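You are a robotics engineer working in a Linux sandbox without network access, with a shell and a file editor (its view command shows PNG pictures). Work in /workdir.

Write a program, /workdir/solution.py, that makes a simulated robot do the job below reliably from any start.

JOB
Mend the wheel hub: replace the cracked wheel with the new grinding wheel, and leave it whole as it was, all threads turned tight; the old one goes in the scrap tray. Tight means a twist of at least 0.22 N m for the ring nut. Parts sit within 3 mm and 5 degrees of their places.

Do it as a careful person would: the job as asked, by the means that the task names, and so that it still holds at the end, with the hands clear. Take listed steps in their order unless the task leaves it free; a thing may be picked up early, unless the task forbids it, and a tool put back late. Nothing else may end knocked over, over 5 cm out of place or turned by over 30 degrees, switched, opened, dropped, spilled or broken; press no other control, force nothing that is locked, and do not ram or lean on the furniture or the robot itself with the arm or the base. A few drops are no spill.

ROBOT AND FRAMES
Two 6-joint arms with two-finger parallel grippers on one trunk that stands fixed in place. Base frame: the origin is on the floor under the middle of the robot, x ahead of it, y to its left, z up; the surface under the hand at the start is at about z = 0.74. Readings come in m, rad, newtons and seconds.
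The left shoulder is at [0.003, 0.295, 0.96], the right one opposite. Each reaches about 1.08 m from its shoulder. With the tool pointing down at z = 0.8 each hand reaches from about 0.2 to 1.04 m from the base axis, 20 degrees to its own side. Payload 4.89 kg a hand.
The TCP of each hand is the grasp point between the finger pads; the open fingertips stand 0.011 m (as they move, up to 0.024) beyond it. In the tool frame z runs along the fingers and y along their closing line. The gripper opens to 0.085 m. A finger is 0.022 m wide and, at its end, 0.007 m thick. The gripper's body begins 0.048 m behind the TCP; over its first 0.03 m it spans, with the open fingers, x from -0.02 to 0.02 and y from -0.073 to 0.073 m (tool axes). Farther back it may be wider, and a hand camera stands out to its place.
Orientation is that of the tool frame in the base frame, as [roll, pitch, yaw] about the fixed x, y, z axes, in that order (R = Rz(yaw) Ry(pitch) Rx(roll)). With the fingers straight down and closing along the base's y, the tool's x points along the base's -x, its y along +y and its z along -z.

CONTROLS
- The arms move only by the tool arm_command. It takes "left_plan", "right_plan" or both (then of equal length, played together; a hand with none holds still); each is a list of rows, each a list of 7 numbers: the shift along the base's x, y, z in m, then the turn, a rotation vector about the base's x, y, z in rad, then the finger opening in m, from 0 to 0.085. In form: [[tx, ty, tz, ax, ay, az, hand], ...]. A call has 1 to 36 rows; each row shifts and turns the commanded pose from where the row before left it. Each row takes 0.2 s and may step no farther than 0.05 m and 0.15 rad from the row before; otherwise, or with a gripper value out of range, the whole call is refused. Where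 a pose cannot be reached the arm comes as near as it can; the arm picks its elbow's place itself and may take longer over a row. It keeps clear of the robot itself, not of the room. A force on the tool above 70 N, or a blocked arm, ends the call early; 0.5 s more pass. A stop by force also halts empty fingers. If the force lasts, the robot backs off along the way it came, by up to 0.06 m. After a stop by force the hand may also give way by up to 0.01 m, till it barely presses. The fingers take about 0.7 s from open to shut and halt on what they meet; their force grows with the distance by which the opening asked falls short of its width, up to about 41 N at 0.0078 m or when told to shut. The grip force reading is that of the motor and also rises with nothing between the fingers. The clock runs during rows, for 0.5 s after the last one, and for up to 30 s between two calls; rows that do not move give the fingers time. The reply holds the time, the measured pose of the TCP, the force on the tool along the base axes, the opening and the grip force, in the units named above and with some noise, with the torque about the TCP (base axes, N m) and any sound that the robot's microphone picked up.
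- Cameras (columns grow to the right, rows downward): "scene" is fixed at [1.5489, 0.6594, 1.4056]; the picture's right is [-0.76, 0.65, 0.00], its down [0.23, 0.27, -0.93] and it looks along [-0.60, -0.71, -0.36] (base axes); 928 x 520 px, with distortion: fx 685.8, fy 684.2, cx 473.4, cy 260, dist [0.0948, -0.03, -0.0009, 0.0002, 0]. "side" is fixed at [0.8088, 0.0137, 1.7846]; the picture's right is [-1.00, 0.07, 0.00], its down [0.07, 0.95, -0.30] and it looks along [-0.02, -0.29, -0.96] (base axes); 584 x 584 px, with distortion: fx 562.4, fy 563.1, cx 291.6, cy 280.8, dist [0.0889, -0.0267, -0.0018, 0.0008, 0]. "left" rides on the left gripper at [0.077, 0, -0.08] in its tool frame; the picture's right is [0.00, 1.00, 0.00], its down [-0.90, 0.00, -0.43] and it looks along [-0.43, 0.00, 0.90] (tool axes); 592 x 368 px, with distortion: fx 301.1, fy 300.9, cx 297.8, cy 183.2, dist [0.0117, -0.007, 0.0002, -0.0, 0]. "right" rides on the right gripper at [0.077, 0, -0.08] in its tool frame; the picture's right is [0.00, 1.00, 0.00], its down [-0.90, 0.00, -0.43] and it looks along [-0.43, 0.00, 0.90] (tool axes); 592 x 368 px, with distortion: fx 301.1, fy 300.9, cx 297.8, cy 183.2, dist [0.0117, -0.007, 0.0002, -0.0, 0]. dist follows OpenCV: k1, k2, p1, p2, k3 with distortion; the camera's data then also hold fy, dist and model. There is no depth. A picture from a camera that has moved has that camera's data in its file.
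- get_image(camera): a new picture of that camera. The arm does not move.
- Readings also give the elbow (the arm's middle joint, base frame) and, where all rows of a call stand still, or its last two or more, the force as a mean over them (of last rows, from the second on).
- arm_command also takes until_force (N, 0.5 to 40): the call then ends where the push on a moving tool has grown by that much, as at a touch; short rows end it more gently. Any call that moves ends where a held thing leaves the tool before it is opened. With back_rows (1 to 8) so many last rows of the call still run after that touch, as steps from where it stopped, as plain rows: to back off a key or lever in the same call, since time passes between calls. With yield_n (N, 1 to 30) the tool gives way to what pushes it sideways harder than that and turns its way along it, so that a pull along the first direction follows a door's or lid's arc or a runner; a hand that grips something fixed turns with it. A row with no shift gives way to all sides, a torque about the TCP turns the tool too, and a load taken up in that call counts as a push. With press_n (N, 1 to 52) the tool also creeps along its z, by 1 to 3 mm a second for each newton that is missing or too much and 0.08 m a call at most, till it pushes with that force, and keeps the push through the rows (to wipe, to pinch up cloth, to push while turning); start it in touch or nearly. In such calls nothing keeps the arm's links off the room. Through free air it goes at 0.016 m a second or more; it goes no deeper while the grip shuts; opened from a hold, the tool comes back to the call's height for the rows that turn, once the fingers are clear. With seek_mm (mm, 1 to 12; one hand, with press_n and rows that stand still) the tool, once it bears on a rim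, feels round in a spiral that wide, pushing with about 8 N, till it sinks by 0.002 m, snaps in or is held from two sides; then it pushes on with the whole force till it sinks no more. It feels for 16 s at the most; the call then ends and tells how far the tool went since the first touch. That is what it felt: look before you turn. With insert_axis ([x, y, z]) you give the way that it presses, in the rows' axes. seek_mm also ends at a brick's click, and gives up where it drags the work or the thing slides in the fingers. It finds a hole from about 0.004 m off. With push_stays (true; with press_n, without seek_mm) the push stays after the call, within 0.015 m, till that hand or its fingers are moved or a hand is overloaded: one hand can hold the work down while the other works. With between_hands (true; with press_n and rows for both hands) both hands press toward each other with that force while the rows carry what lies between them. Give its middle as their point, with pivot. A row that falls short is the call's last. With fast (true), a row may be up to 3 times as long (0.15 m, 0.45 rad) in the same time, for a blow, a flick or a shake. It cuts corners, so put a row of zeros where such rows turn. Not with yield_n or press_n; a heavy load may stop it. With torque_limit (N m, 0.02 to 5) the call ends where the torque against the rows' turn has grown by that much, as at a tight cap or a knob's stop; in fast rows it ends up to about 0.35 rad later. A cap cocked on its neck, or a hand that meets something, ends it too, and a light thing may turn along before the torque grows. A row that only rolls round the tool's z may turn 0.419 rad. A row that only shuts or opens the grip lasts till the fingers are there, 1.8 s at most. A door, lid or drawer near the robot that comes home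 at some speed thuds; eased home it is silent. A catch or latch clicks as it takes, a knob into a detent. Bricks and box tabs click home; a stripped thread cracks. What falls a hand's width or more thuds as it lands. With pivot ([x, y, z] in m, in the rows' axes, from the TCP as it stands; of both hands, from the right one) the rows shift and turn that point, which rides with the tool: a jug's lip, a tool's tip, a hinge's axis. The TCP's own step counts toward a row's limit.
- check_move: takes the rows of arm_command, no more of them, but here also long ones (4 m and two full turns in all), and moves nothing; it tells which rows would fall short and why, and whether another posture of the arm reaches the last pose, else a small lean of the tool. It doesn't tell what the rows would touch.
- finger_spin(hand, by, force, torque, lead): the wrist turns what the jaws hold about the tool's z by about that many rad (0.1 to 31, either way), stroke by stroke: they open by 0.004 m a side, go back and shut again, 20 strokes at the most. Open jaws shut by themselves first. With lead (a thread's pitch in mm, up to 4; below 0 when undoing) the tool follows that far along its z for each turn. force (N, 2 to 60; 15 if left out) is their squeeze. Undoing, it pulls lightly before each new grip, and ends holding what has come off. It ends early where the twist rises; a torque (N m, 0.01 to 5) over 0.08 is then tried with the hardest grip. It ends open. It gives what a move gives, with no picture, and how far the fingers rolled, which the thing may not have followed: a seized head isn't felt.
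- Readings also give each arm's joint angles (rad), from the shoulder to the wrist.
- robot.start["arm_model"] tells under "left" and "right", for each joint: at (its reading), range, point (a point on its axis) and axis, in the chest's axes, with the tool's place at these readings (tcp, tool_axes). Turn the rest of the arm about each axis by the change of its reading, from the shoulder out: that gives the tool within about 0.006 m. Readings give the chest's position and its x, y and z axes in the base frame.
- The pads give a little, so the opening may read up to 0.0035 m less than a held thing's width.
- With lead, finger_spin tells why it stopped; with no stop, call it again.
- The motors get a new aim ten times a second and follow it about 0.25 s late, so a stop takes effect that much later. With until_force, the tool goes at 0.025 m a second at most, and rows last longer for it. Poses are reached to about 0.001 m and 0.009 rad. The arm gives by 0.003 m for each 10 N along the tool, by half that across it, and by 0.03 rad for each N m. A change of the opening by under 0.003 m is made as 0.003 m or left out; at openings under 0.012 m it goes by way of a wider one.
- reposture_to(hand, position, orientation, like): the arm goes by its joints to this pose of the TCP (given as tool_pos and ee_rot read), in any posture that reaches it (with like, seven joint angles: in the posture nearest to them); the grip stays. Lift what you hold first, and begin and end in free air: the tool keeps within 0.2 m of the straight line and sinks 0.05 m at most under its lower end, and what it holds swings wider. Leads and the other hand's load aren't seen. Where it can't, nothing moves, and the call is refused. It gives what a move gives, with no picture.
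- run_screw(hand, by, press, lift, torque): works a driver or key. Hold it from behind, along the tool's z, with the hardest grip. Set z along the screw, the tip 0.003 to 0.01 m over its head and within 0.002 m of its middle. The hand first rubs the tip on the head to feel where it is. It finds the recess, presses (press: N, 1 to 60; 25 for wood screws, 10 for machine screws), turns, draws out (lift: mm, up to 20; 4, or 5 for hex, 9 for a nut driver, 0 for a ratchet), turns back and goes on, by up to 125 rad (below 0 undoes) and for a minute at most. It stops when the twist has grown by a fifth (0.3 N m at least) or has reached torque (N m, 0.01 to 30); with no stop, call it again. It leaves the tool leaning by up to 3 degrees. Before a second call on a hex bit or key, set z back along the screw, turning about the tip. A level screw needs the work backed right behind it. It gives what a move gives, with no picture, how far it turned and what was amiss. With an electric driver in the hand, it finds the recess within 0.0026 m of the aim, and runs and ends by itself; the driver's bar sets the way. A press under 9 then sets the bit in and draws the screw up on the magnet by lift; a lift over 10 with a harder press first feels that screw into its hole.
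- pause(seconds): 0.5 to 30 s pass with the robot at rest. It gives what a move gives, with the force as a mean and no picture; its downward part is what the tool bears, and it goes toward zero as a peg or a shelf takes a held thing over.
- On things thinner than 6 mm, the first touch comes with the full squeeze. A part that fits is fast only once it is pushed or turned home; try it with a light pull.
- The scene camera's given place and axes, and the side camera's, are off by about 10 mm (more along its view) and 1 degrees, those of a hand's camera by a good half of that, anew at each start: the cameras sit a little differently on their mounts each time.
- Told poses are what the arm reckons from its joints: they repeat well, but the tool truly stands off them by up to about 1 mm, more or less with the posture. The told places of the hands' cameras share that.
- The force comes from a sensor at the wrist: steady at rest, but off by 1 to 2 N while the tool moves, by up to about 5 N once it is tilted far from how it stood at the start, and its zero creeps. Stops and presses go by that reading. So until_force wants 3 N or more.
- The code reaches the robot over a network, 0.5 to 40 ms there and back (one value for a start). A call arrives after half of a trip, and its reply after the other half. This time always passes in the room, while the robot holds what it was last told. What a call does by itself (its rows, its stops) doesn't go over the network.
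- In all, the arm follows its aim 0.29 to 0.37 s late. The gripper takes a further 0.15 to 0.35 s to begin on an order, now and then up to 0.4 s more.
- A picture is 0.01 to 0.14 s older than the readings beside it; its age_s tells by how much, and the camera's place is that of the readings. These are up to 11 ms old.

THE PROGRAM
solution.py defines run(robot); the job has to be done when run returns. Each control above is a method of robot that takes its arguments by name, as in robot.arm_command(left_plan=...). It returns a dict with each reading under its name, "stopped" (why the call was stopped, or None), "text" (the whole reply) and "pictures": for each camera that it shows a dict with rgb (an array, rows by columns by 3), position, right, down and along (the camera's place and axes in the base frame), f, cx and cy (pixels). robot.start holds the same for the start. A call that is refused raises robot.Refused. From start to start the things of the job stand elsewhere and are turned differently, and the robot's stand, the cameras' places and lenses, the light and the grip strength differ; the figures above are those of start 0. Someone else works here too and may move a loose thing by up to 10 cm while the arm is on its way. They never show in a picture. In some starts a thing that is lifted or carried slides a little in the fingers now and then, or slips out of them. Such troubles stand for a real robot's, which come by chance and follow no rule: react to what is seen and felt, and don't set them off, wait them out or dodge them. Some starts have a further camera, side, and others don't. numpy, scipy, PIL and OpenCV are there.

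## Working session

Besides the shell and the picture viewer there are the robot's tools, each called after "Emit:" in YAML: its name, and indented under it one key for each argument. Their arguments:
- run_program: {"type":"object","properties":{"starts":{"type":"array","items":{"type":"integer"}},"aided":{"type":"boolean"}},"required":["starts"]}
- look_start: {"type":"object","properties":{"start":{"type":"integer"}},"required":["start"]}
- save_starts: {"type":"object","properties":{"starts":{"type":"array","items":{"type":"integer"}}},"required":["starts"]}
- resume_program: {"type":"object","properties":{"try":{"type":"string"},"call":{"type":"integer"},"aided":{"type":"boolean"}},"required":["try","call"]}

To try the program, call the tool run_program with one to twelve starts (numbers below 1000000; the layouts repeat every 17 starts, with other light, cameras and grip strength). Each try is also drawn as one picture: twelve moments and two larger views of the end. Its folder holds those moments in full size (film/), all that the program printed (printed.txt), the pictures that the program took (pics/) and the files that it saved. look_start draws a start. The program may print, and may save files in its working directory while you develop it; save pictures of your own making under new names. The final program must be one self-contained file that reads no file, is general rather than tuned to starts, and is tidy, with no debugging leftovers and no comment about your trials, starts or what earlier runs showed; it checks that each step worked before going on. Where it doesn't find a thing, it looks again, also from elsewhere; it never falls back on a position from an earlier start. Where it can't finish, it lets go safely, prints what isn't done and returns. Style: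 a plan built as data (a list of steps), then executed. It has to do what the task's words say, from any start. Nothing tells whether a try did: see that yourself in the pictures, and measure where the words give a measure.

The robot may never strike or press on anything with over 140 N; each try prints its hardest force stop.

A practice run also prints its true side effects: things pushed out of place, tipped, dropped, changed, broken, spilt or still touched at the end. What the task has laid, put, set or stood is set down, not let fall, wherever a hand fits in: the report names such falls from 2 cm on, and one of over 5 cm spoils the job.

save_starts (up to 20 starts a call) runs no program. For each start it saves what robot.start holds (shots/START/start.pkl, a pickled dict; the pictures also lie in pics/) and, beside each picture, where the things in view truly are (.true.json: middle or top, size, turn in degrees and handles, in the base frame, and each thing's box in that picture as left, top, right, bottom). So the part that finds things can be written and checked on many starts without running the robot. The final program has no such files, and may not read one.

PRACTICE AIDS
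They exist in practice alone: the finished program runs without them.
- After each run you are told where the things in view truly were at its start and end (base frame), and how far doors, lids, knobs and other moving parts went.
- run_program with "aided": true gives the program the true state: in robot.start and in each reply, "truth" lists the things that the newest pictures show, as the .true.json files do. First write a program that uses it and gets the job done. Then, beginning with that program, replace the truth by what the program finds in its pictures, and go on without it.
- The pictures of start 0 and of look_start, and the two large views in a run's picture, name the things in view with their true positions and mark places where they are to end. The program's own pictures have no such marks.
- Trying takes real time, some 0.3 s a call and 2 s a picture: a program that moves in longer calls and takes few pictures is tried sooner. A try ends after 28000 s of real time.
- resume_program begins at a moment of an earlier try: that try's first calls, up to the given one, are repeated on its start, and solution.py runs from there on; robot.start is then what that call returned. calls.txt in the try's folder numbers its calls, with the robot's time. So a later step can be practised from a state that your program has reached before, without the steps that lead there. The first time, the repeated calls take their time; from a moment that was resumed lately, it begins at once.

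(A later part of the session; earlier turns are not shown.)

Emit:
run_program:
  starts: [2,12,19,27,1,24,25,26,28,29,30,31]
  aided: true

```text
start 2: the program ran to its end; ended at 646 s after 418 calls; force stops 0; side effects: none; picture: runs/031_start2/film.png
truly, at the start (base frame, m): grinding wheel middle [1.04, -0.23, 0.807], turned -180.0 degrees; outer flange middle [0.8, -0.24, 0.834], turned -180.0 degrees; thrust washer middle [0.8, -0.24, 0.847], turned -180.0 degrees; ring nut middle [0.8, -0.24, 0.857], turned 180.0 degrees; nose cap middle [0.8, -0.24, 0.873], turned -180.0 degrees; cracked wheel middle [0.8, -0.24, 0.817], turned 180.0 degrees; hub tray top [0.55, -0.24, 0.744], turned -180.0 degrees
truly, at the end (base frame, m): grinding wheel middle [0.8, -0.24, 0.817], turned 173.0 degrees; outer flange middle [0.799, -0.24, 0.834], turned 180.0 degrees; thrust washer middle [0.801, -0.24, 0.847], turned 170.0 degrees; ring nut middle [0.8, -0.24, 0.857], turned 112.0 degrees; nose cap middle [0.8, -0.24, 0.873], turned 180.0 degrees; cracked wheel middle [0.563, -0.238, 0.751], turned -134.0 degrees; hub tray top [0.55, -0.24, 0.744], turned -180.0 degrees; scrap tray middle [0.55, -0.24, 0.752], turned -180.0 degrees; leaflet middle [0.869, -0.487, 0.873], turned -179.0 degrees
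The nut holds a twist of 0.41 N m.
The new wheel is on, the hub is whole and tight, and the old wheel is in the tray.

start 12: the program ran to its end; ended at 704 s after 446 calls; force stops 0; side effects: none; picture: runs/031_start12/film.png
truly, at the start (base frame, m): grinding wheel middle [1.04, -0.28, 0.807], turned -180.0 degrees; outer flange middle [0.8, -0.29, 0.834], turned -180.0 degrees; thrust washer middle [0.8, -0.29, 0.847], turned -180.0 degrees; ring nut middle [0.8, -0.29, 0.857], turned 180.0 degrees; nose cap middle [0.8, -0.29, 0.873], turned -180.0 degrees; cracked wheel middle [0.8, -0.29, 0.817], turned 180.0 degrees; hub tray top [0.55, -0.29, 0.744], turned -180.0 degrees; scrap tray middle [0.55, -0.29, 0.752], turned -180.0 degrees
truly, at the end (base frame, m): grinding wheel middle [0.8, -0.29, 0.817], turned 175.0 degrees; outer flange middle [0.8, -0.29, 0.834], turned 178.0 degrees; thrust washer middle [0.8, -0.29, 0.847], turned 180.0 degrees; ring nut middle [0.8, -0.29, 0.857], turned 109.0 degrees; nose cap middle [0.8, -0.29, 0.873], turned 166.0 degrees; cracked wheel middle [0.558, -0.297, 0.751], turned 178.0 degrees; hub tray top [0.55, -0.29, 0.744], turned 180.0 degrees; scrap tray middle [0.55, -0.29, 0.752], turned 180.0 degrees; leaflet middle [0.848, -0.547, 0.873], turned -174.0 degrees
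The cap slipped out of the fingers; looking for it.
The nut holds a twist of 0.41 N m.
The new wheel is on, the hub is whole and tight, and the old wheel is in the tray.

start 19: the program ran to its end; ended at 750 s after 544 calls; force stops 0; side effects: none; picture: runs/031_start19/film.png
truly, at the start (base frame, m): grinding wheel middle [1.04, -0.23, 0.807], turned -180.0 degrees; outer flange middle [0.8, -0.24, 0.834], turned -180.0 degrees; thrust washer middle [0.8, -0.24, 0.847], turned -180.0 degrees; ring nut middle [0.8, -0.24, 0.857], turned -180.0 degrees; nose cap middle [0.8, -0.24, 0.873], turned -180.0 degrees; cracked wheel middle [0.8, -0.24, 0.817], turned -180.0 degrees; hub tray top [0.55, -0.24, 0.744], turned -180.0 degrees; scrap tray middle [0.55, -0.24, 0.752], turned -180.0 degrees
truly, at the end (base frame, m): grinding wheel middle [0.8, -0.24, 0.817], turned 171.0 degrees; outer flange middle [0.8, -0.24, 0.834], turned 179.0 degrees; thrust washer middle [0.8, -0.24, 0.847], turned -180.0 degrees; ring nut middle [0.8, -0.24, 0.857], turned 73.0 degrees; nose cap middle [0.8, -0.24, 0.873], turned 162.0 degrees; cracked wheel middle [0.559, -0.237, 0.751], turned -134.0 degrees; hub tray top [0.55, -0.24, 0.744], turned 180.0 degrees; scrap tray middle [0.55, -0.24, 0.752], turned 180.0 degrees; leaflet middle [0.869, -0.486, 0.873], turned -179.0 degrees
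The cap slipped out of the fingers; looking for it.
The nut slipped out of the fingers; looking for it.
The nut slipped out of the fingers; looking for it.
The nut slipped out of the fingers; looking for it.
The nut holds a twist of 0.52 N m.
The new wheel is on, the hub is whole and tight, and the old wheel is in the tray.

start 27: the program ran to its end; ended at 686 s after 459 calls; force stops 0; side effects: none; picture: runs/031_start27/film.png
truly, at the start (base frame, m): grinding wheel middle [1.09, -0.18, 0.807], turned -180.0 degrees; outer flange middle [0.85, -0.19, 0.834], turned -180.0 degrees; thrust washer middle [0.85, -0.19, 0.847], turned -180.0 degrees; ring nut middle [0.85, -0.19, 0.857], turned -180.0 degrees; nose cap middle [0.85, -0.19, 0.873], turned -180.0 degrees; cracked wheel middle [0.85, -0.19, 0.817], turned -180.0 degrees; hub tray top [0.6, -0.19, 0.744], turned -180.0 degrees; leaflet middle [0.829, -0.448, 0.873], turned 178.0 degrees; scrap tray middle [0.6, -0.19, 0.752], turned -180.0 degrees
truly, at the end (base frame, m): grinding wheel middle [0.851, -0.19, 0.817], turned 162.0 degrees; outer flange middle [0.85, -0.189, 0.834], turned 180.0 degrees; thrust washer middle [0.85, -0.19, 0.847], turned -180.0 degrees; ring nut middle [0.85, -0.19, 0.857], turned 104.0 degrees; nose cap middle [0.85, -0.19, 0.873], turned 180.0 degrees; cracked wheel middle [0.609, -0.188, 0.751], turned -133.0 degrees; hub tray top [0.6, -0.19, 0.744], turned -180.0 degrees; scrap tray middle [0.6, -0.19, 0.752], turned -180.0 degrees; leaflet middle [0.829, -0.448, 0.873], turned 178.0 degrees
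The nut holds a twist of 0.40 N m.
The new wheel is on, the hub is whole and tight, and the old wheel is in the tray.

start 1: the program ran to its end; ended at 647 s after 410 calls; force stops 0; side effects: none; picture: runs/031_start1/film.png
truly, at the start (base frame, m): grinding wheel middle [1.09, -0.23, 0.807], turned -180.0 degrees; outer flange middle [0.85, -0.24, 0.834], turned -180.0 degrees; thrust washer middle [0.85, -0.24, 0.847], turned -180.0 degrees; ring nut middle [0.85, -0.24, 0.857], turned 180.0 degrees; nose cap middle [0.85, -0.24, 0.873], turned -180.0 degrees; cracked wheel middle [0.85, -0.24, 0.817], turned 180.0 degrees; hub tray top [0.6, -0.24, 0.744], turned -180.0 degrees; scrap tray middle [0.6, -0.24, 0.752], turned -180.0 degrees; leaflet middle [0.95, -0.49, 0.873], turned -172.0 degrees
truly, at the end (base frame, m): grinding wheel middle [0.85, -0.24, 0.817], turned 166.0 degrees; outer flange middle [0.849, -0.24, 0.834], turned 180.0 degrees; thrust washer middle [0.85, -0.241, 0.847], turned -180.0 degrees; ring nut middle [0.85, -0.24, 0.857], turned 111.0 degrees; nose cap middle [0.85, -0.24, 0.873], turned 179.0 degrees; cracked wheel middle [0.611, -0.238, 0.751], turned -138.0 degrees; hub tray top [0.6, -0.24, 0.744], turned -180.0 degrees; scrap tray middle [0.6, -0.24, 0.752], turned -180.0 degrees; leaflet middle [0.95, -0.49, 0.873], turned -172.0 degrees
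The nut holds a twist of 0.44 N m.
The new wheel is on, the hub is whole and tight, and the old wheel is in the tray.

start 24: the program ran to its end; ended at 639 s after 425 calls; force stops 0; side effects: none; picture: runs/031_start24/film.png
truly, at the start (base frame, m): grinding wheel middle [1.09, -0.28, 0.807], turned -180.0 degrees; outer flange middle [0.85, -0.29, 0.834], turned -180.0 degrees; thrust washer middle [0.85, -0.29, 0.847], turned -180.0 degrees; ring nut middle [0.85, -0.29, 0.857], turned -180.0 degrees; nose cap middle [0.85, -0.29, 0.873], turned -180.0 degrees; cracked wheel middle [0.85, -0.29, 0.817], turned -180.0 degrees; hub tray top [0.6, -0.29, 0.744], turned -180.0 degrees; scrap tray middle [0.6, -0.29, 0.752], turned -180.0 degrees
truly, at the end (base frame, m): grinding wheel middle [0.85, -0.29, 0.817], turned 165.0 degrees; outer flange middle [0.85, -0.289, 0.834], turned 179.0 degrees; thrust washer middle [0.85, -0.29, 0.847], turned -180.0 degrees; ring nut middle [0.85, -0.29, 0.857], turned 110.0 degrees; nose cap middle [0.85, -0.29, 0.873], turned 180.0 degrees; cracked wheel middle [0.61, -0.288, 0.751], turned -130.0 degrees; hub tray top [0.6, -0.29, 0.744], turned -180.0 degrees; scrap tray middle [0.6, -0.29, 0.752], turned -180.0 degrees; leaflet middle [0.825, -0.533, 0.873], turned -176.0 degrees
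The nut holds a twist of 0.41 N m.
The new wheel is on, the hub is whole and tight, and the old wheel is in the tray.

start 25: the program ran to its end; ended at 658 s after 437 calls; force stops 0; side effects: none; picture: runs/031_start25/film.png
truly, at the start (base frame, m): grinding wheel middle [1.09, -0.28, 0.807], turned -180.0 degrees; outer flange middle [0.85, -0.29, 0.834], turned -180.0 degrees; thrust washer middle [0.85, -0.29, 0.847], turned -180.0 degrees; ring nut middle [0.85, -0.29, 0.857], turned -180.0 degrees; nose cap middle [0.85, -0.29, 0.873], turned -180.0 degrees; cracked wheel middle [0.85, -0.29, 0.817], turned -180.0 degrees; hub tray top [0.6, -0.29, 0.744], turned -180.0 degrees; scrap tray middle [0.6, -0.29, 0.752], turned -180.0 degrees
truly, at the end (base frame, m): grinding wheel middle [0.851, -0.29, 0.817], turned 165.0 degrees; outer flange middle [0.85, -0.29, 0.834], turned -180.0 degrees; thrust washer middle [0.851, -0.289, 0.847], turned 179.0 degrees; ring nut middle [0.85, -0.29, 0.857], turned 112.0 degrees; nose cap middle [0.85, -0.29, 0.873], turned -179.0 degrees; cracked wheel middle [0.61, -0.289, 0.751], turned -130.0 degrees; hub tray top [0.6, -0.29, 0.744], turned -180.0 degrees; scrap tray middle [0.6, -0.29, 0.752], turned -180.0 degrees; leaflet middle [0.749, -0.518, 0.873], turned -178.0 degrees
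The nut holds a twist of 0.40 N m.
The new wheel is on, the hub is whole and tight, and the old wheel is in the tray.

start 26: the program ran to its end; ended at 652 s after 420 calls; force stops 0; side effects: none; picture: runs/031_start26/film.png
truly, at the start (base frame, m): grinding wheel middle [1.04, -0.23, 0.807], turned -180.0 degrees; outer flange middle [0.8, -0.24, 0.834], turned -180.0 degrees; thrust washer middle [0.8, -0.24, 0.847], turned -180.0 degrees; ring nut middle [0.8, -0.24, 0.857], turned -180.0 degrees; nose cap middle [0.8, -0.24, 0.873], turned -180.0 degrees; cracked wheel middle [0.8, -0.24, 0.817], turned -180.0 degrees; hub tray top [0.55, -0.24, 0.744], turned -180.0 degrees; scrap tray middle [0.55, -0.24, 0.752], turned -180.0 degrees
truly, at the end (base frame, m): grinding wheel middle [0.8, -0.24, 0.817], turned 174.0 degrees; outer flange middle [0.8, -0.24, 0.834], turned -179.0 degrees; thrust washer middle [0.8, -0.24, 0.847], turned 179.0 degrees; ring nut middle [0.8, -0.24, 0.857], turned 106.0 degrees; nose cap middle [0.8, -0.24, 0.873], turned 180.0 degrees; cracked wheel middle [0.561, -0.237, 0.751], turned -134.0 degrees; hub tray top [0.55, -0.24, 0.744], turned -180.0 degrees; scrap tray middle [0.55, -0.24, 0.752], turned -180.0 degrees; leaflet middle [0.848, -0.487, 0.873], turned -180.0 degrees
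The nut holds a twist of 0.40 N m.
The new wheel is on, the hub is whole and tight, and the old wheel is in the tray.

start 28: the program ran to its end; ended at 675 s after 420 calls; force stops 0; side effects: none; picture: runs/031_start28/film.png
truly, at the start (base frame, m): grinding wheel middle [1.09, -0.28, 0.807], turned -180.0 degrees; outer flange middle [0.85, -0.29, 0.834], turned -180.0 degrees; thrust washer middle [0.85, -0.29, 0.847], turned -180.0 degrees; ring nut middle [0.85, -0.29, 0.857], turned 180.0 degrees; nose cap middle [0.85, -0.29, 0.873], turned -180.0 degrees; cracked wheel middle [0.85, -0.29, 0.817], turned 180.0 degrees; hub tray top [0.6, -0.29, 0.744], turned -180.0 degrees; scrap tray middle [0.6, -0.29, 0.752], turned -180.0 degrees
truly, at the end (base frame, m): grinding wheel middle [0.85, -0.29, 0.817], turned 165.0 degrees; outer flange middle [0.849, -0.29, 0.834], turned 179.0 degrees; thrust washer middle [0.849, -0.29, 0.847], turned 180.0 degrees; ring nut middle [0.85, -0.29, 0.857], turned 112.0 degrees; nose cap middle [0.85, -0.29, 0.873], turned 180.0 degrees; cracked wheel middle [0.609, -0.288, 0.751], turned -132.0 degrees; hub tray top [0.599, -0.29, 0.744], turned -180.0 degrees; scrap tray middle [0.599, -0.29, 0.752], turned -180.0 degrees; leaflet middle [0.885, -0.55, 0.873], turned -179.0 degrees
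The nut holds a twist of 0.39 N m.
The new wheel is on, the hub is whole and tight, and the old wheel is in the tray.

start 29: the program ran to its end; ended at 666 s after 423 calls; force stops 0; side effects: none; picture: runs/031_start29/film.png
truly, at the start (base frame, m): grinding wheel middle [1.04, -0.28, 0.807], turned -180.0 degrees; outer flange middle [0.8, -0.29, 0.834], turned -180.0 degrees; thrust washer middle [0.8, -0.29, 0.847], turned -180.0 degrees; ring nut middle [0.8, -0.29, 0.857], turned 180.0 degrees; nose cap middle [0.8, -0.29, 0.873], turned -180.0 degrees; cracked wheel middle [0.8, -0.29, 0.817], turned 180.0 degrees; hub tray top [0.55, -0.29, 0.744], turned -180.0 degrees; leaflet middle [0.848, -0.547, 0.873], turned -174.0 degrees; scrap tray middle [0.55, -0.29, 0.752], turned -180.0 degrees
truly, at the end (base frame, m): grinding wheel middle [0.8, -0.29, 0.817], turned 173.0 degrees; outer flange middle [0.8, -0.29, 0.834], turned -180.0 degrees; thrust washer middle [0.799, -0.29, 0.847], turned 180.0 degrees; ring nut middle [0.8, -0.29, 0.857], turned 110.0 degrees; nose cap middle [0.8, -0.29, 0.873], turned 180.0 degrees; cracked wheel middle [0.558, -0.297, 0.751], turned 178.0 degrees; hub tray top [0.55, -0.29, 0.744], turned -180.0 degrees; scrap tray middle [0.55, -0.29, 0.752], turned -180.0 degrees; leaflet middle [0.848, -0.547, 0.873], turned -174.0 degrees
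The nut holds a twist of 0.39 N m.
The new wheel is on, the hub is whole and tight, and the old wheel is in the tray.

start 30: the program ran to its end; ended at 721 s after 480 calls; force stops 0; side effects: none; picture: runs/031_start30/film.png
truly, at the start (base frame, m): grinding wheel middle [1.09, -0.28, 0.807], turned -180.0 degrees; outer flange middle [0.85, -0.29, 0.834], turned -180.0 degrees; thrust washer middle [0.85, -0.29, 0.847], turned -180.0 degrees; ring nut middle [0.85, -0.29, 0.857], turned -180.0 degrees; nose cap middle [0.85, -0.29, 0.873], turned -180.0 degrees; cracked wheel middle [0.85, -0.29, 0.817], turned -180.0 degrees; hub tray top [0.6, -0.29, 0.744], turned -180.0 degrees; scrap tray middle [0.6, -0.29, 0.752], turned -180.0 degrees
truly, at the end (base frame, m): grinding wheel middle [0.85, -0.29, 0.817], turned 168.0 degrees; outer flange middle [0.519, -0.234, 0.767], turned 177.0 degrees; thrust washer middle [0.435, -0.377, 0.743], turned 179.0 degrees; ring nut middle [0.436, -0.285, 0.747], turned 107.0 degrees; nose cap middle [0.436, -0.193, 0.748], turned 167.0 degrees; cracked wheel middle [0.607, -0.296, 0.751], turned -180.0 degrees; hub tray top [0.6, -0.29, 0.744], turned -180.0 degrees; scrap tray middle [0.6, -0.29, 0.752], turned -180.0 degrees
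The cap slipped out of the fingers; looking for it.
The flange slipped out of the fingers; looking for it.
The flange slipped out of the fingers; looking for it.
Couldn't put the flange on: the flange is nowhere to be seen.
Not done: put the flange on; put the washer on; start the nut; tighten the nut; push the cap on; check the hub and the tray.

start 31: the program ran to its end; ended at 676 s after 459 calls; force stops 0; side effects: none; picture: runs/031_start31/film.png
truly, at the start (base frame, m): grinding wheel middle [0.933, 0.467, 0.807], turned -135.0 degrees; outer flange middle [0.771, 0.29, 0.834], turned -135.0 degrees; thrust washer middle [0.771, 0.29, 0.847], turned -135.0 degrees; ring nut middle [0.771, 0.29, 0.857], turned -135.0 degrees; nose cap middle [0.771, 0.29, 0.873], turned -135.0 degrees; cracked wheel middle [0.771, 0.29, 0.817], turned -135.0 degrees; hub tray top [0.594, 0.113, 0.744], turned -135.0 degrees; scrap tray middle [0.594, 0.113, 0.752], turned -135.0 degrees
truly, at the end (base frame, m): grinding wheel middle [0.771, 0.29, 0.817], turned -142.0 degrees; outer flange middle [0.771, 0.29, 0.834], turned -143.0 degrees; thrust washer middle [0.771, 0.291, 0.847], turned -135.0 degrees; ring nut middle [0.771, 0.29, 0.857], turned -172.0 degrees; nose cap middle [0.771, 0.29, 0.873], turned -133.0 degrees; cracked wheel middle [0.606, 0.116, 0.751], turned -117.0 degrees; hub tray top [0.594, 0.113, 0.744], turned -135.0 degrees; scrap tray middle [0.594, 0.113, 0.752], turned -135.0 degrees; leaflet middle [0.864, 0.011, 0.873], turned -133.0 degrees
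The nut holds a twist of 0.40 N m.
The new wheel is on, the hub is whole and tight, and the old wheel is in the tray.
```

```bash
cd /workdir && python3 dev/sum.py 031 | cut -c1-220; cat dev/off.py; grep -n "put the flange on" -A60 runs/031_start30/log.txt | cut -c1-260 | head -90
```

```text
## 031_start1
  WHEEL SLIDE [-0.  0.  0.] true [ 0.851 -0.239  0.916]
  put the new wheel on SEEK4 336.6 ['[-0.0019, -0.0017, -0.0001]']
## 031_start12
  take the cap off refind
  WHEEL SLIDE [-0.0014  0.0011  0.    ] true [ 0.8   -0.289  0.915]
  put the new wheel on SEEK4 384.0 ['[-0.0015, -0.0007, -0.0016]']
## 031_start19
  take the cap off refind
  unscrew the nut refind
  lay the cracked wheel in  312.5 feel<feel_to<lift_wheel            p=[ 0.7418 -0.2002  0.8329] F=[6.7, 6.3, -1.1] Tz=-1.32 w=0.014 STOP {'unt 
  WHEEL SLIDE [ 0.0013 -0.0009 -0.    ] true [ 0.802 -0.241  0.916]
  put the new wheel on SEEK4 390.2 ['[0.0003, 0.0007, -0.0016]']
  start the nut refind
  start the nut refind
## 031_start2
  WHEEL SLIDE [ 0.001  -0.0007  0.    ] true [ 0.802 -0.239  0.916]
  put the new wheel on SEEK4 348.9 ['[-0.0024, -0.0023, -0.0008]']
## 031_start24
  WHEEL SLIDE [ 0.0019 -0.0015  0.    ] true [ 0.853 -0.292  0.918]
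  put the new wheel on SEEK4 331.8 ['[-0.0014, 0.0003, -0.0298]']
## 031_start25
  WHEEL SLIDE [ 0.0005 -0.0004 -0.    ] true [ 0.851 -0.29   0.916]
## 031_start26
  WHEEL SLIDE [ 0.0008 -0.0006 -0.    ] true [ 0.803 -0.241  0.917]
  put the new wheel on SEEK4 330.0 ['[-0.0017, -0.0007, -0.0305]']
## 031_start27
  WHEEL SLIDE [ 0.0002 -0.0001 -0.    ] true [ 0.852 -0.19   0.917]
  start the nut refind
## 031_start28
  WHEEL SLIDE [ 0.0017 -0.0013 -0.    ] true [ 0.853 -0.293  0.917]
  put the new wheel on SEEK4 352.1 ['[-0.0003, 0.0014, -0.0008]']
## 031_start29
  WHEEL SLIDE [ 0.0006 -0.0005  0.    ] true [ 0.802 -0.292  0.916]
  put the new wheel on SEEK4 346.8 ['[0.0013, 0.0026, -0.0018]']
## 031_start30
  take the cap off refind
  WHEEL SLIDE [-0.0034  0.0028  0.    ] true [ 0.855 -0.293  0.918]
  put the new wheel on SEEK4 365.9 ['[-0.0065, 0.0031, -0.033]']
  put the new wheel on SEEK6 371.5 ['[-0.0003, 0.0003, -0.0116]']
  put the flange on EMPTY 410.8 open<grasp<pick_up                 p=[ 0.356  -0.2338  0.771 ] F=[0.3, 0.2, 0.4] Tz=-0.01 w=0.0364   
  put the flange on refind
  put the flange on refind
  put the flange on refind
  put the flange on refind
  put the flange on refind
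  put the flange on refind
  put the flange on refind
  put the flange on refind
  <run_path>.Trouble: the flange is nowhere to be seen
## 031_start31
  WHEEL SLIDE [-0.0004 -0.     -0.    ] true [0.771 0.292 0.917]
  put the new wheel on SEEK4 338.4 ['[-0.0003, -0.0022, -0.0302]']
  push the cap on EMPTY 625.3 open<grasp<pick_up                 p=[0.4111 0.0625 0.7659] F=[-0.5, -0.3, 0.4] Tz=-0.01 w=0.0239   
  push the cap on refind
import sys,json,glob,time,pickle,os
import numpy as np, cv2
from PIL import Image
np.set_printoptions(precision=4,suppress=True,linewidth=200)
import types
S=types.ModuleType('S'); sys.modules['S']=S
exec(''.join(open(f).read() for f in sorted(glob.glob('/workdir/src/[a-e]_*.py'))),S.__dict__)
from S import *
def load(f):
    d=json.load(open(f[:-4]+'.json')); d['rgb']=np.array(Image.open(f).convert('RGB')); return d
def draw(v,shape,foot,lean=(0,0),sc=2,crop=None,img=None):
    im=img if img is not None else cv2.resize(np.clip(v.soft*1.3*(0.6+0.4*v.clear[...,None]),0,255).astype(np.uint8),None,fx=sc,fy=sc,interpolation=cv2.INTER_CUBIC)
    _,px,_,sh=outline(v,shape,np.array(foot),48,turn([*lean,0]))
    for p in px[sh]: cv2.circle(im,tuple(np.rint((p+.5)*sc-.5).astype(int)),1,(0,255,0),-1)
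    if crop:
        c=px.mean(0)*sc; im=np.pad(im,((crop,crop),(crop,crop),(0,0)))[int(c[1])+crop//2:int(c[1])+crop//2+crop,int(c[0])+crop//2:int(c[0])+crop//2+crop]
    return np.ascontiguousarray(im)
def save(ims,cols):
    h=max(i.shape[0] for i in ims); w=max(i.shape[1] for i in ims); rows=-(-len(ims)//cols)
    M=np.zeros((rows*h,cols*w,3),np.uint8)
    for k,i in enumerate(ims): M[k//cols*h:k//cols*h+i.shape[0],k%cols*w:k%cols*w+i.shape[1]]=i
    Image.fromarray(M).save('/tmp/m.png')
def truth(f):
    T=json.load(open(f)); T=T['things'] if isinstance(T,dict) else T
    return {t['name']:t for t in T}
class Rb: pass
_st=pickle.load(open('/workdir/shots/0/start.pkl','rb'))
def getlook(f):
    d=pickle.load(open(f,'rb')); r=Rb(); r.start=_st; h=Hand(r,d['side']); h.reply=d['reply']; h.mount=d['mount']; h.camera_place,h.camera_axes=d['cam']
    T=d['truth'] or []; T=T['things'] if isinstance(T,dict) else T
    return h,h.view(d['picture']),{t['name']:t for t in T},d
NAMES={'outer flange':FLANGE,'thrust washer':WASHER,'ring nut':NUT,'nose cap':CAP}
271:== put the flange on
272-399.9 open<locate<pick_up                p=[ 0.8499 -0.29    0.8437] F=[0.4, 0.2, 0.2] Tz=0.01 w=0.0853   
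273-404.2 travel<hop<look_down               p=[ 0.3557 -0.2326  0.8602] F=[0.9, 0.2, 0.3] Tz=0.0 w=0.0853   
274-LOOK 17 look_down locate
275-   T grinding  [0.85, -0.29, 0.817] t0; outer fla [0.355, -0.233, 0.75] t0; thrust wa [0.435, -0.377, 0.743] t0; ring nut [0.436, -0.285, 0.747] t0; nose cap [0.436, -0.193, 0.748] t0; cracked w [0.607, -0.296, 0.751] t0; scrap tra [0.6, -0.29, 0.752] t0
276-   search [(0.83, array([ 0.3566, -0.2338,  0.74  ])), (0.29, array([ 0.334 , -0.2445,  0.74  ]))]
277-   fit [array([ 0.3559, -0.2338,  0.74  ]), array([0., 0.]), array([0., 0., 0., 0., 0., 0.]), np.float64(0.925)]
278-405.9 open<pick_up<<lambda>              p=[ 0.3557 -0.2327  0.8601] F=[0.7, 0.1, 0.4] Tz=0.01 w=0.0623   
279-407.2 travel<hop<reach_down              p=[ 0.3561 -0.2339  0.8012] F=[0.9, 1.2, 0.2] Tz=-0.01 w=0.0623   
280-409.3 feel<reach_down<pick_up            p=[ 0.356  -0.2338  0.7711] F=[0.1, 0.4, 0.7] Tz=0.0 w=0.0623  {'until_force': 8} 
281-410.8 open<grasp<pick_up                 p=[ 0.356  -0.2338  0.771 ] F=[0.3, 0.2, 0.4] Tz=-0.01 w=0.0364   
282-412.2 open<locate<pick_up                p=[ 0.3559 -0.2338  0.7709] F=[0.6, 0.8, 0.4] Tz=0.0 w=0.085   
283-413.7 travel<hop<look_down               p=[ 0.3561 -0.2341  0.8599] F=[0.8, 0.3, -0.6] Tz=-0.01 w=0.085   
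284-LOOK 18 look_down locate
285-   T grinding  [0.85, -0.29, 0.817] t0; outer fla [0.308, -0.202, 0.75] t0; thrust wa [0.435, -0.377, 0.743] t0; ring nut [0.436, -0.285, 0.747] t0; nose cap [0.436, -0.193, 0.748] t0; cracked w [0.607, -0.296, 0.751] t0; scrap tra [0.6, -0.29, 0.752] t0
286-   search [(0.17, array([ 0.3605, -0.2551,  0.74  ])), (0.14, array([ 0.3579, -0.2178,  0.74  ]))]
287-415.6 travel<hop<look_down               p=[ 0.3555 -0.2338  1.    ] F=[0.6, 0.4, -0.8] Tz=0.0 w=0.085   
288-LOOK 19 look_down locate
289-   T grinding  [0.85, -0.29, 0.817] t0; outer fla [0.308, -0.202, 0.75] t0; thrust wa [0.435, -0.377, 0.743] t0; ring nut [0.436, -0.285, 0.747] t0; nose cap [0.436, -0.193, 0.748] t0; cracked w [0.607, -0.296, 0.751] t0; scrap tra [0.6, -0.29, 0.752] t0
290-   search [(0.85, array([ 0.3085, -0.2018,  0.74  ])), (0.47, array([ 0.4305, -0.2858,  0.74  ]))]
291-   search [(0.72, array([ 0.3059, -0.2051,  0.758 ])), (0.44, array([ 0.4219, -0.2825,  0.758 ]))]
292-   search [(0.45, array([ 0.3032, -0.2145,  0.824 ])), (0.44, array([ 0.5085, -0.2831,  0.824 ]))]
293-432.5 travel<hop<look_down               p=[ 0.3086 -0.2014  0.8603] F=[0.7, 0.7, -0.3] Tz=0.0 w=0.085   
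294-LOOK 20 look_down confirm
295-   T grinding  [0.85, -0.29, 0.817] t0; outer fla [0.308, -0.202, 0.75] t0; thrust wa [0.435, -0.377, 0.743] t0; ring nut [0.436, -0.285, 0.747] t0; nose cap [0.436, -0.193, 0.748] t0; cracked w [0.607, -0.296, 0.751] t0; scrap tra [0.6, -0.29, 0.752] t0
296-   search [(0.83, array([ 0.3079, -0.2005,  0.74  ]))]
297-435.6 travel<hop<look_down               p=[ 0.3075 -0.2     0.8602] F=[1.3, 0.6, -0.4] Tz=-0.02 w=0.085   
298-LOOK 21 look_down confirm
299-   T grinding  [0.85, -0.29, 0.817] t0; outer fla [0.308, -0.202, 0.75] t0; thrust wa [0.435, -0.377, 0.743] t0; ring nut [0.436, -0.285, 0.747] t0; nose cap [0.436, -0.193, 0.748] t0; cracked w [0.607, -0.296, 0.751] t0; scrap tra [0.6, -0.29, 0.752] t0
300-   search [(0.83, array([ 0.3085, -0.2018,  0.74  ]))]
301-   fit [array([ 0.3076, -0.2019,  0.7418]), array([0., 0.]), array([0., 0., 0., 0., 0., 0.]), np.float64(0.8891)]
302-437.2 open<pick_up<<lambda>              p=[ 0.3075 -0.2     0.8602] F=[1.4, 0.6, -0.3] Tz=-0.01 w=0.0619   
303-438.5 travel<hop<reach_down              p=[ 0.3076 -0.2029  0.8035] F=[0.3, 0.8, 0.4] Tz=0.01 w=0.0619   
304-439.6 travel<go<settle                   p=[ 0.307  -0.2018  0.8034] F=[0.6, 0.6, 0.7] Tz=0.02 w=0.0619   
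305-440.7 travel<go<settle                   p=[ 0.3078 -0.2016  0.8037] F=[0.3, 0.5, -0.5] Tz=0.0 w=0.0619   
306-441.7 travel<go<settle                   p=[ 0.3081 -0.2022  0.8036] F=[0.6, 0.9, -0.3] Tz=0.02 w=0.0619   
307-443.8 feel<reach_down<pick_up            p=[ 0.3072 -0.2015  0.7722] F=[0.5, 0.6, 0.6] Tz=0.0 w=0.0619  {'until_force': 8} 
308-444.9 travel<go<settle                   p=[ 0.3076 -0.2026  0.7735] F=[0.8, 0.8, 0.0] Tz=0.0 w=0.0619   
309-446.0 travel<go<settle                   p=[ 0.3074 -0.202   0.7724] F=[0.6, 0.7, 0.6] Tz=-0.01 w=0.0619   
310-447.1 travel<go<settle                   p=[ 0.3074 -0.2019  0.7724] F=[0.7, 0.5, 0.4] Tz=0.02 w=0.0619   
311-449.1 open<grasp<pick_up                 p=[ 0.3073 -0.202   0.7724] F=[0.2, 0.0, 0.6] Tz=0.03 w=0.0439   
312-452.3 travel<carry<bring_to_spindle      p=[ 0.3854 -0.2143  0.8205] F=[-0.1, 0.9, -0.2] Tz=0.01 w=0.0   
313-454.2 open<locate<pick_up                p=[ 0.3854 -0.2143  0.8205] F=[0.1, 0.7, -0.5] Tz=0.0 w=0.085   
314-455.3 travel<hop<look_down               p=[ 0.3857 -0.2145  0.8597] F=[0.7, 0.3, -0.6] Tz=-0.02 w=0.085   
315-LOOK 22 look_down locate
316-   T grinding  [0.85, -0.29, 0.817] t0; outer fla [0.334, -0.208, 0.75] t0; thrust wa [0.435, -0.377, 0.743] t0; ring nut [0.436, -0.285, 0.747] t0; nose cap [0.436, -0.193, 0.748] t0; cracked w [0.607, -0.296, 0.751] t0; scrap tra [0.6, -0.29, 0.752] t0
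317-   search [(0.17, array([ 0.3894, -0.1983,  0.74  ])), (0.16, array([ 0.4021, -0.2183,  0.74  ]))]
318-457.1 travel<hop<look_down               p=[ 0.385  -0.2138  1.0002] F=[0.7, 0.7, -0.7] Tz=-0.02 w=0.085   
319-LOOK 23 look_down locate
320-   T grinding  [0.85, -0.29, 0.817] t0; outer fla [0.334, -0.208, 0.75] t0; thrust wa [0.435, -0.377, 0.743] t0; ring nut [0.436, -0.285, 0.747] t0; nose cap [0.436, -0.193, 0.748] t0; cracked w [0.607, -0.296, 0.751] t0; scrap tra [0.6, -0.29, 0.752] t0
321-   search [(0.85, array([ 0.3334, -0.2076,  0.74  ])), (0.46, array([ 0.4307, -0.2863,  0.74  ]))]
322-   search [(0.74, array([ 0.3321, -0.209 ,  0.758 ])), (0.44, array([ 0.4254, -0.2776,  0.758 ]))]
323-   search [(0.52, array([ 0.5174, -0.2783,  0.824 ])), (0.45, array([ 0.3267, -0.217 ,  0.824 ]))]
324-473.3 travel<hop<look_down               p=[ 0.3326 -0.2077  0.8607] F=[0.7, 0.5, 0.5] Tz=0.02 w=0.085   
325-LOOK 24 look_down confirm
326-   T grinding  [0.85, -0.29, 0.817] t0; outer fla [0.334, -0.208, 0.75] t0; thrust wa [0.435, -0.377, 0.743] t0; ring nut [0.436, -0.285, 0.747] t0; nose cap [0.436, -0.193, 0.748] t0; cracked w [0.607, -0.296, 0.751] t0; scrap tra [0.6, -0.29, 0.752] t0
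327-   search [(0.83, array([ 0.3341, -0.207 ,  0.74  ]))]
328-476.4 travel<hop<look_down               p=[ 0.3337 -0.2074  0.8586] F=[1.0, 0.5, -0.2] Tz=0.0 w=0.085   
329-LOOK 25 look_down confirm
330-   T grinding  [0.85, -0.29, 0.817] t0; outer fla [0.334, -0.208, 0.75] t0; thrust wa [0.435, -0.377, 0.743] t0; ring nut [0.436, -0.285, 0.747] t0; nose cap [0.436, -0.193, 0.748] t0; cracked w [0.607, -0.296, 0.751] t0; scrap tra [0.6, -0.29, 0.752] t0
331-   search [(0.84, array([ 0.3347, -0.2083,  0.74  ]))]
```

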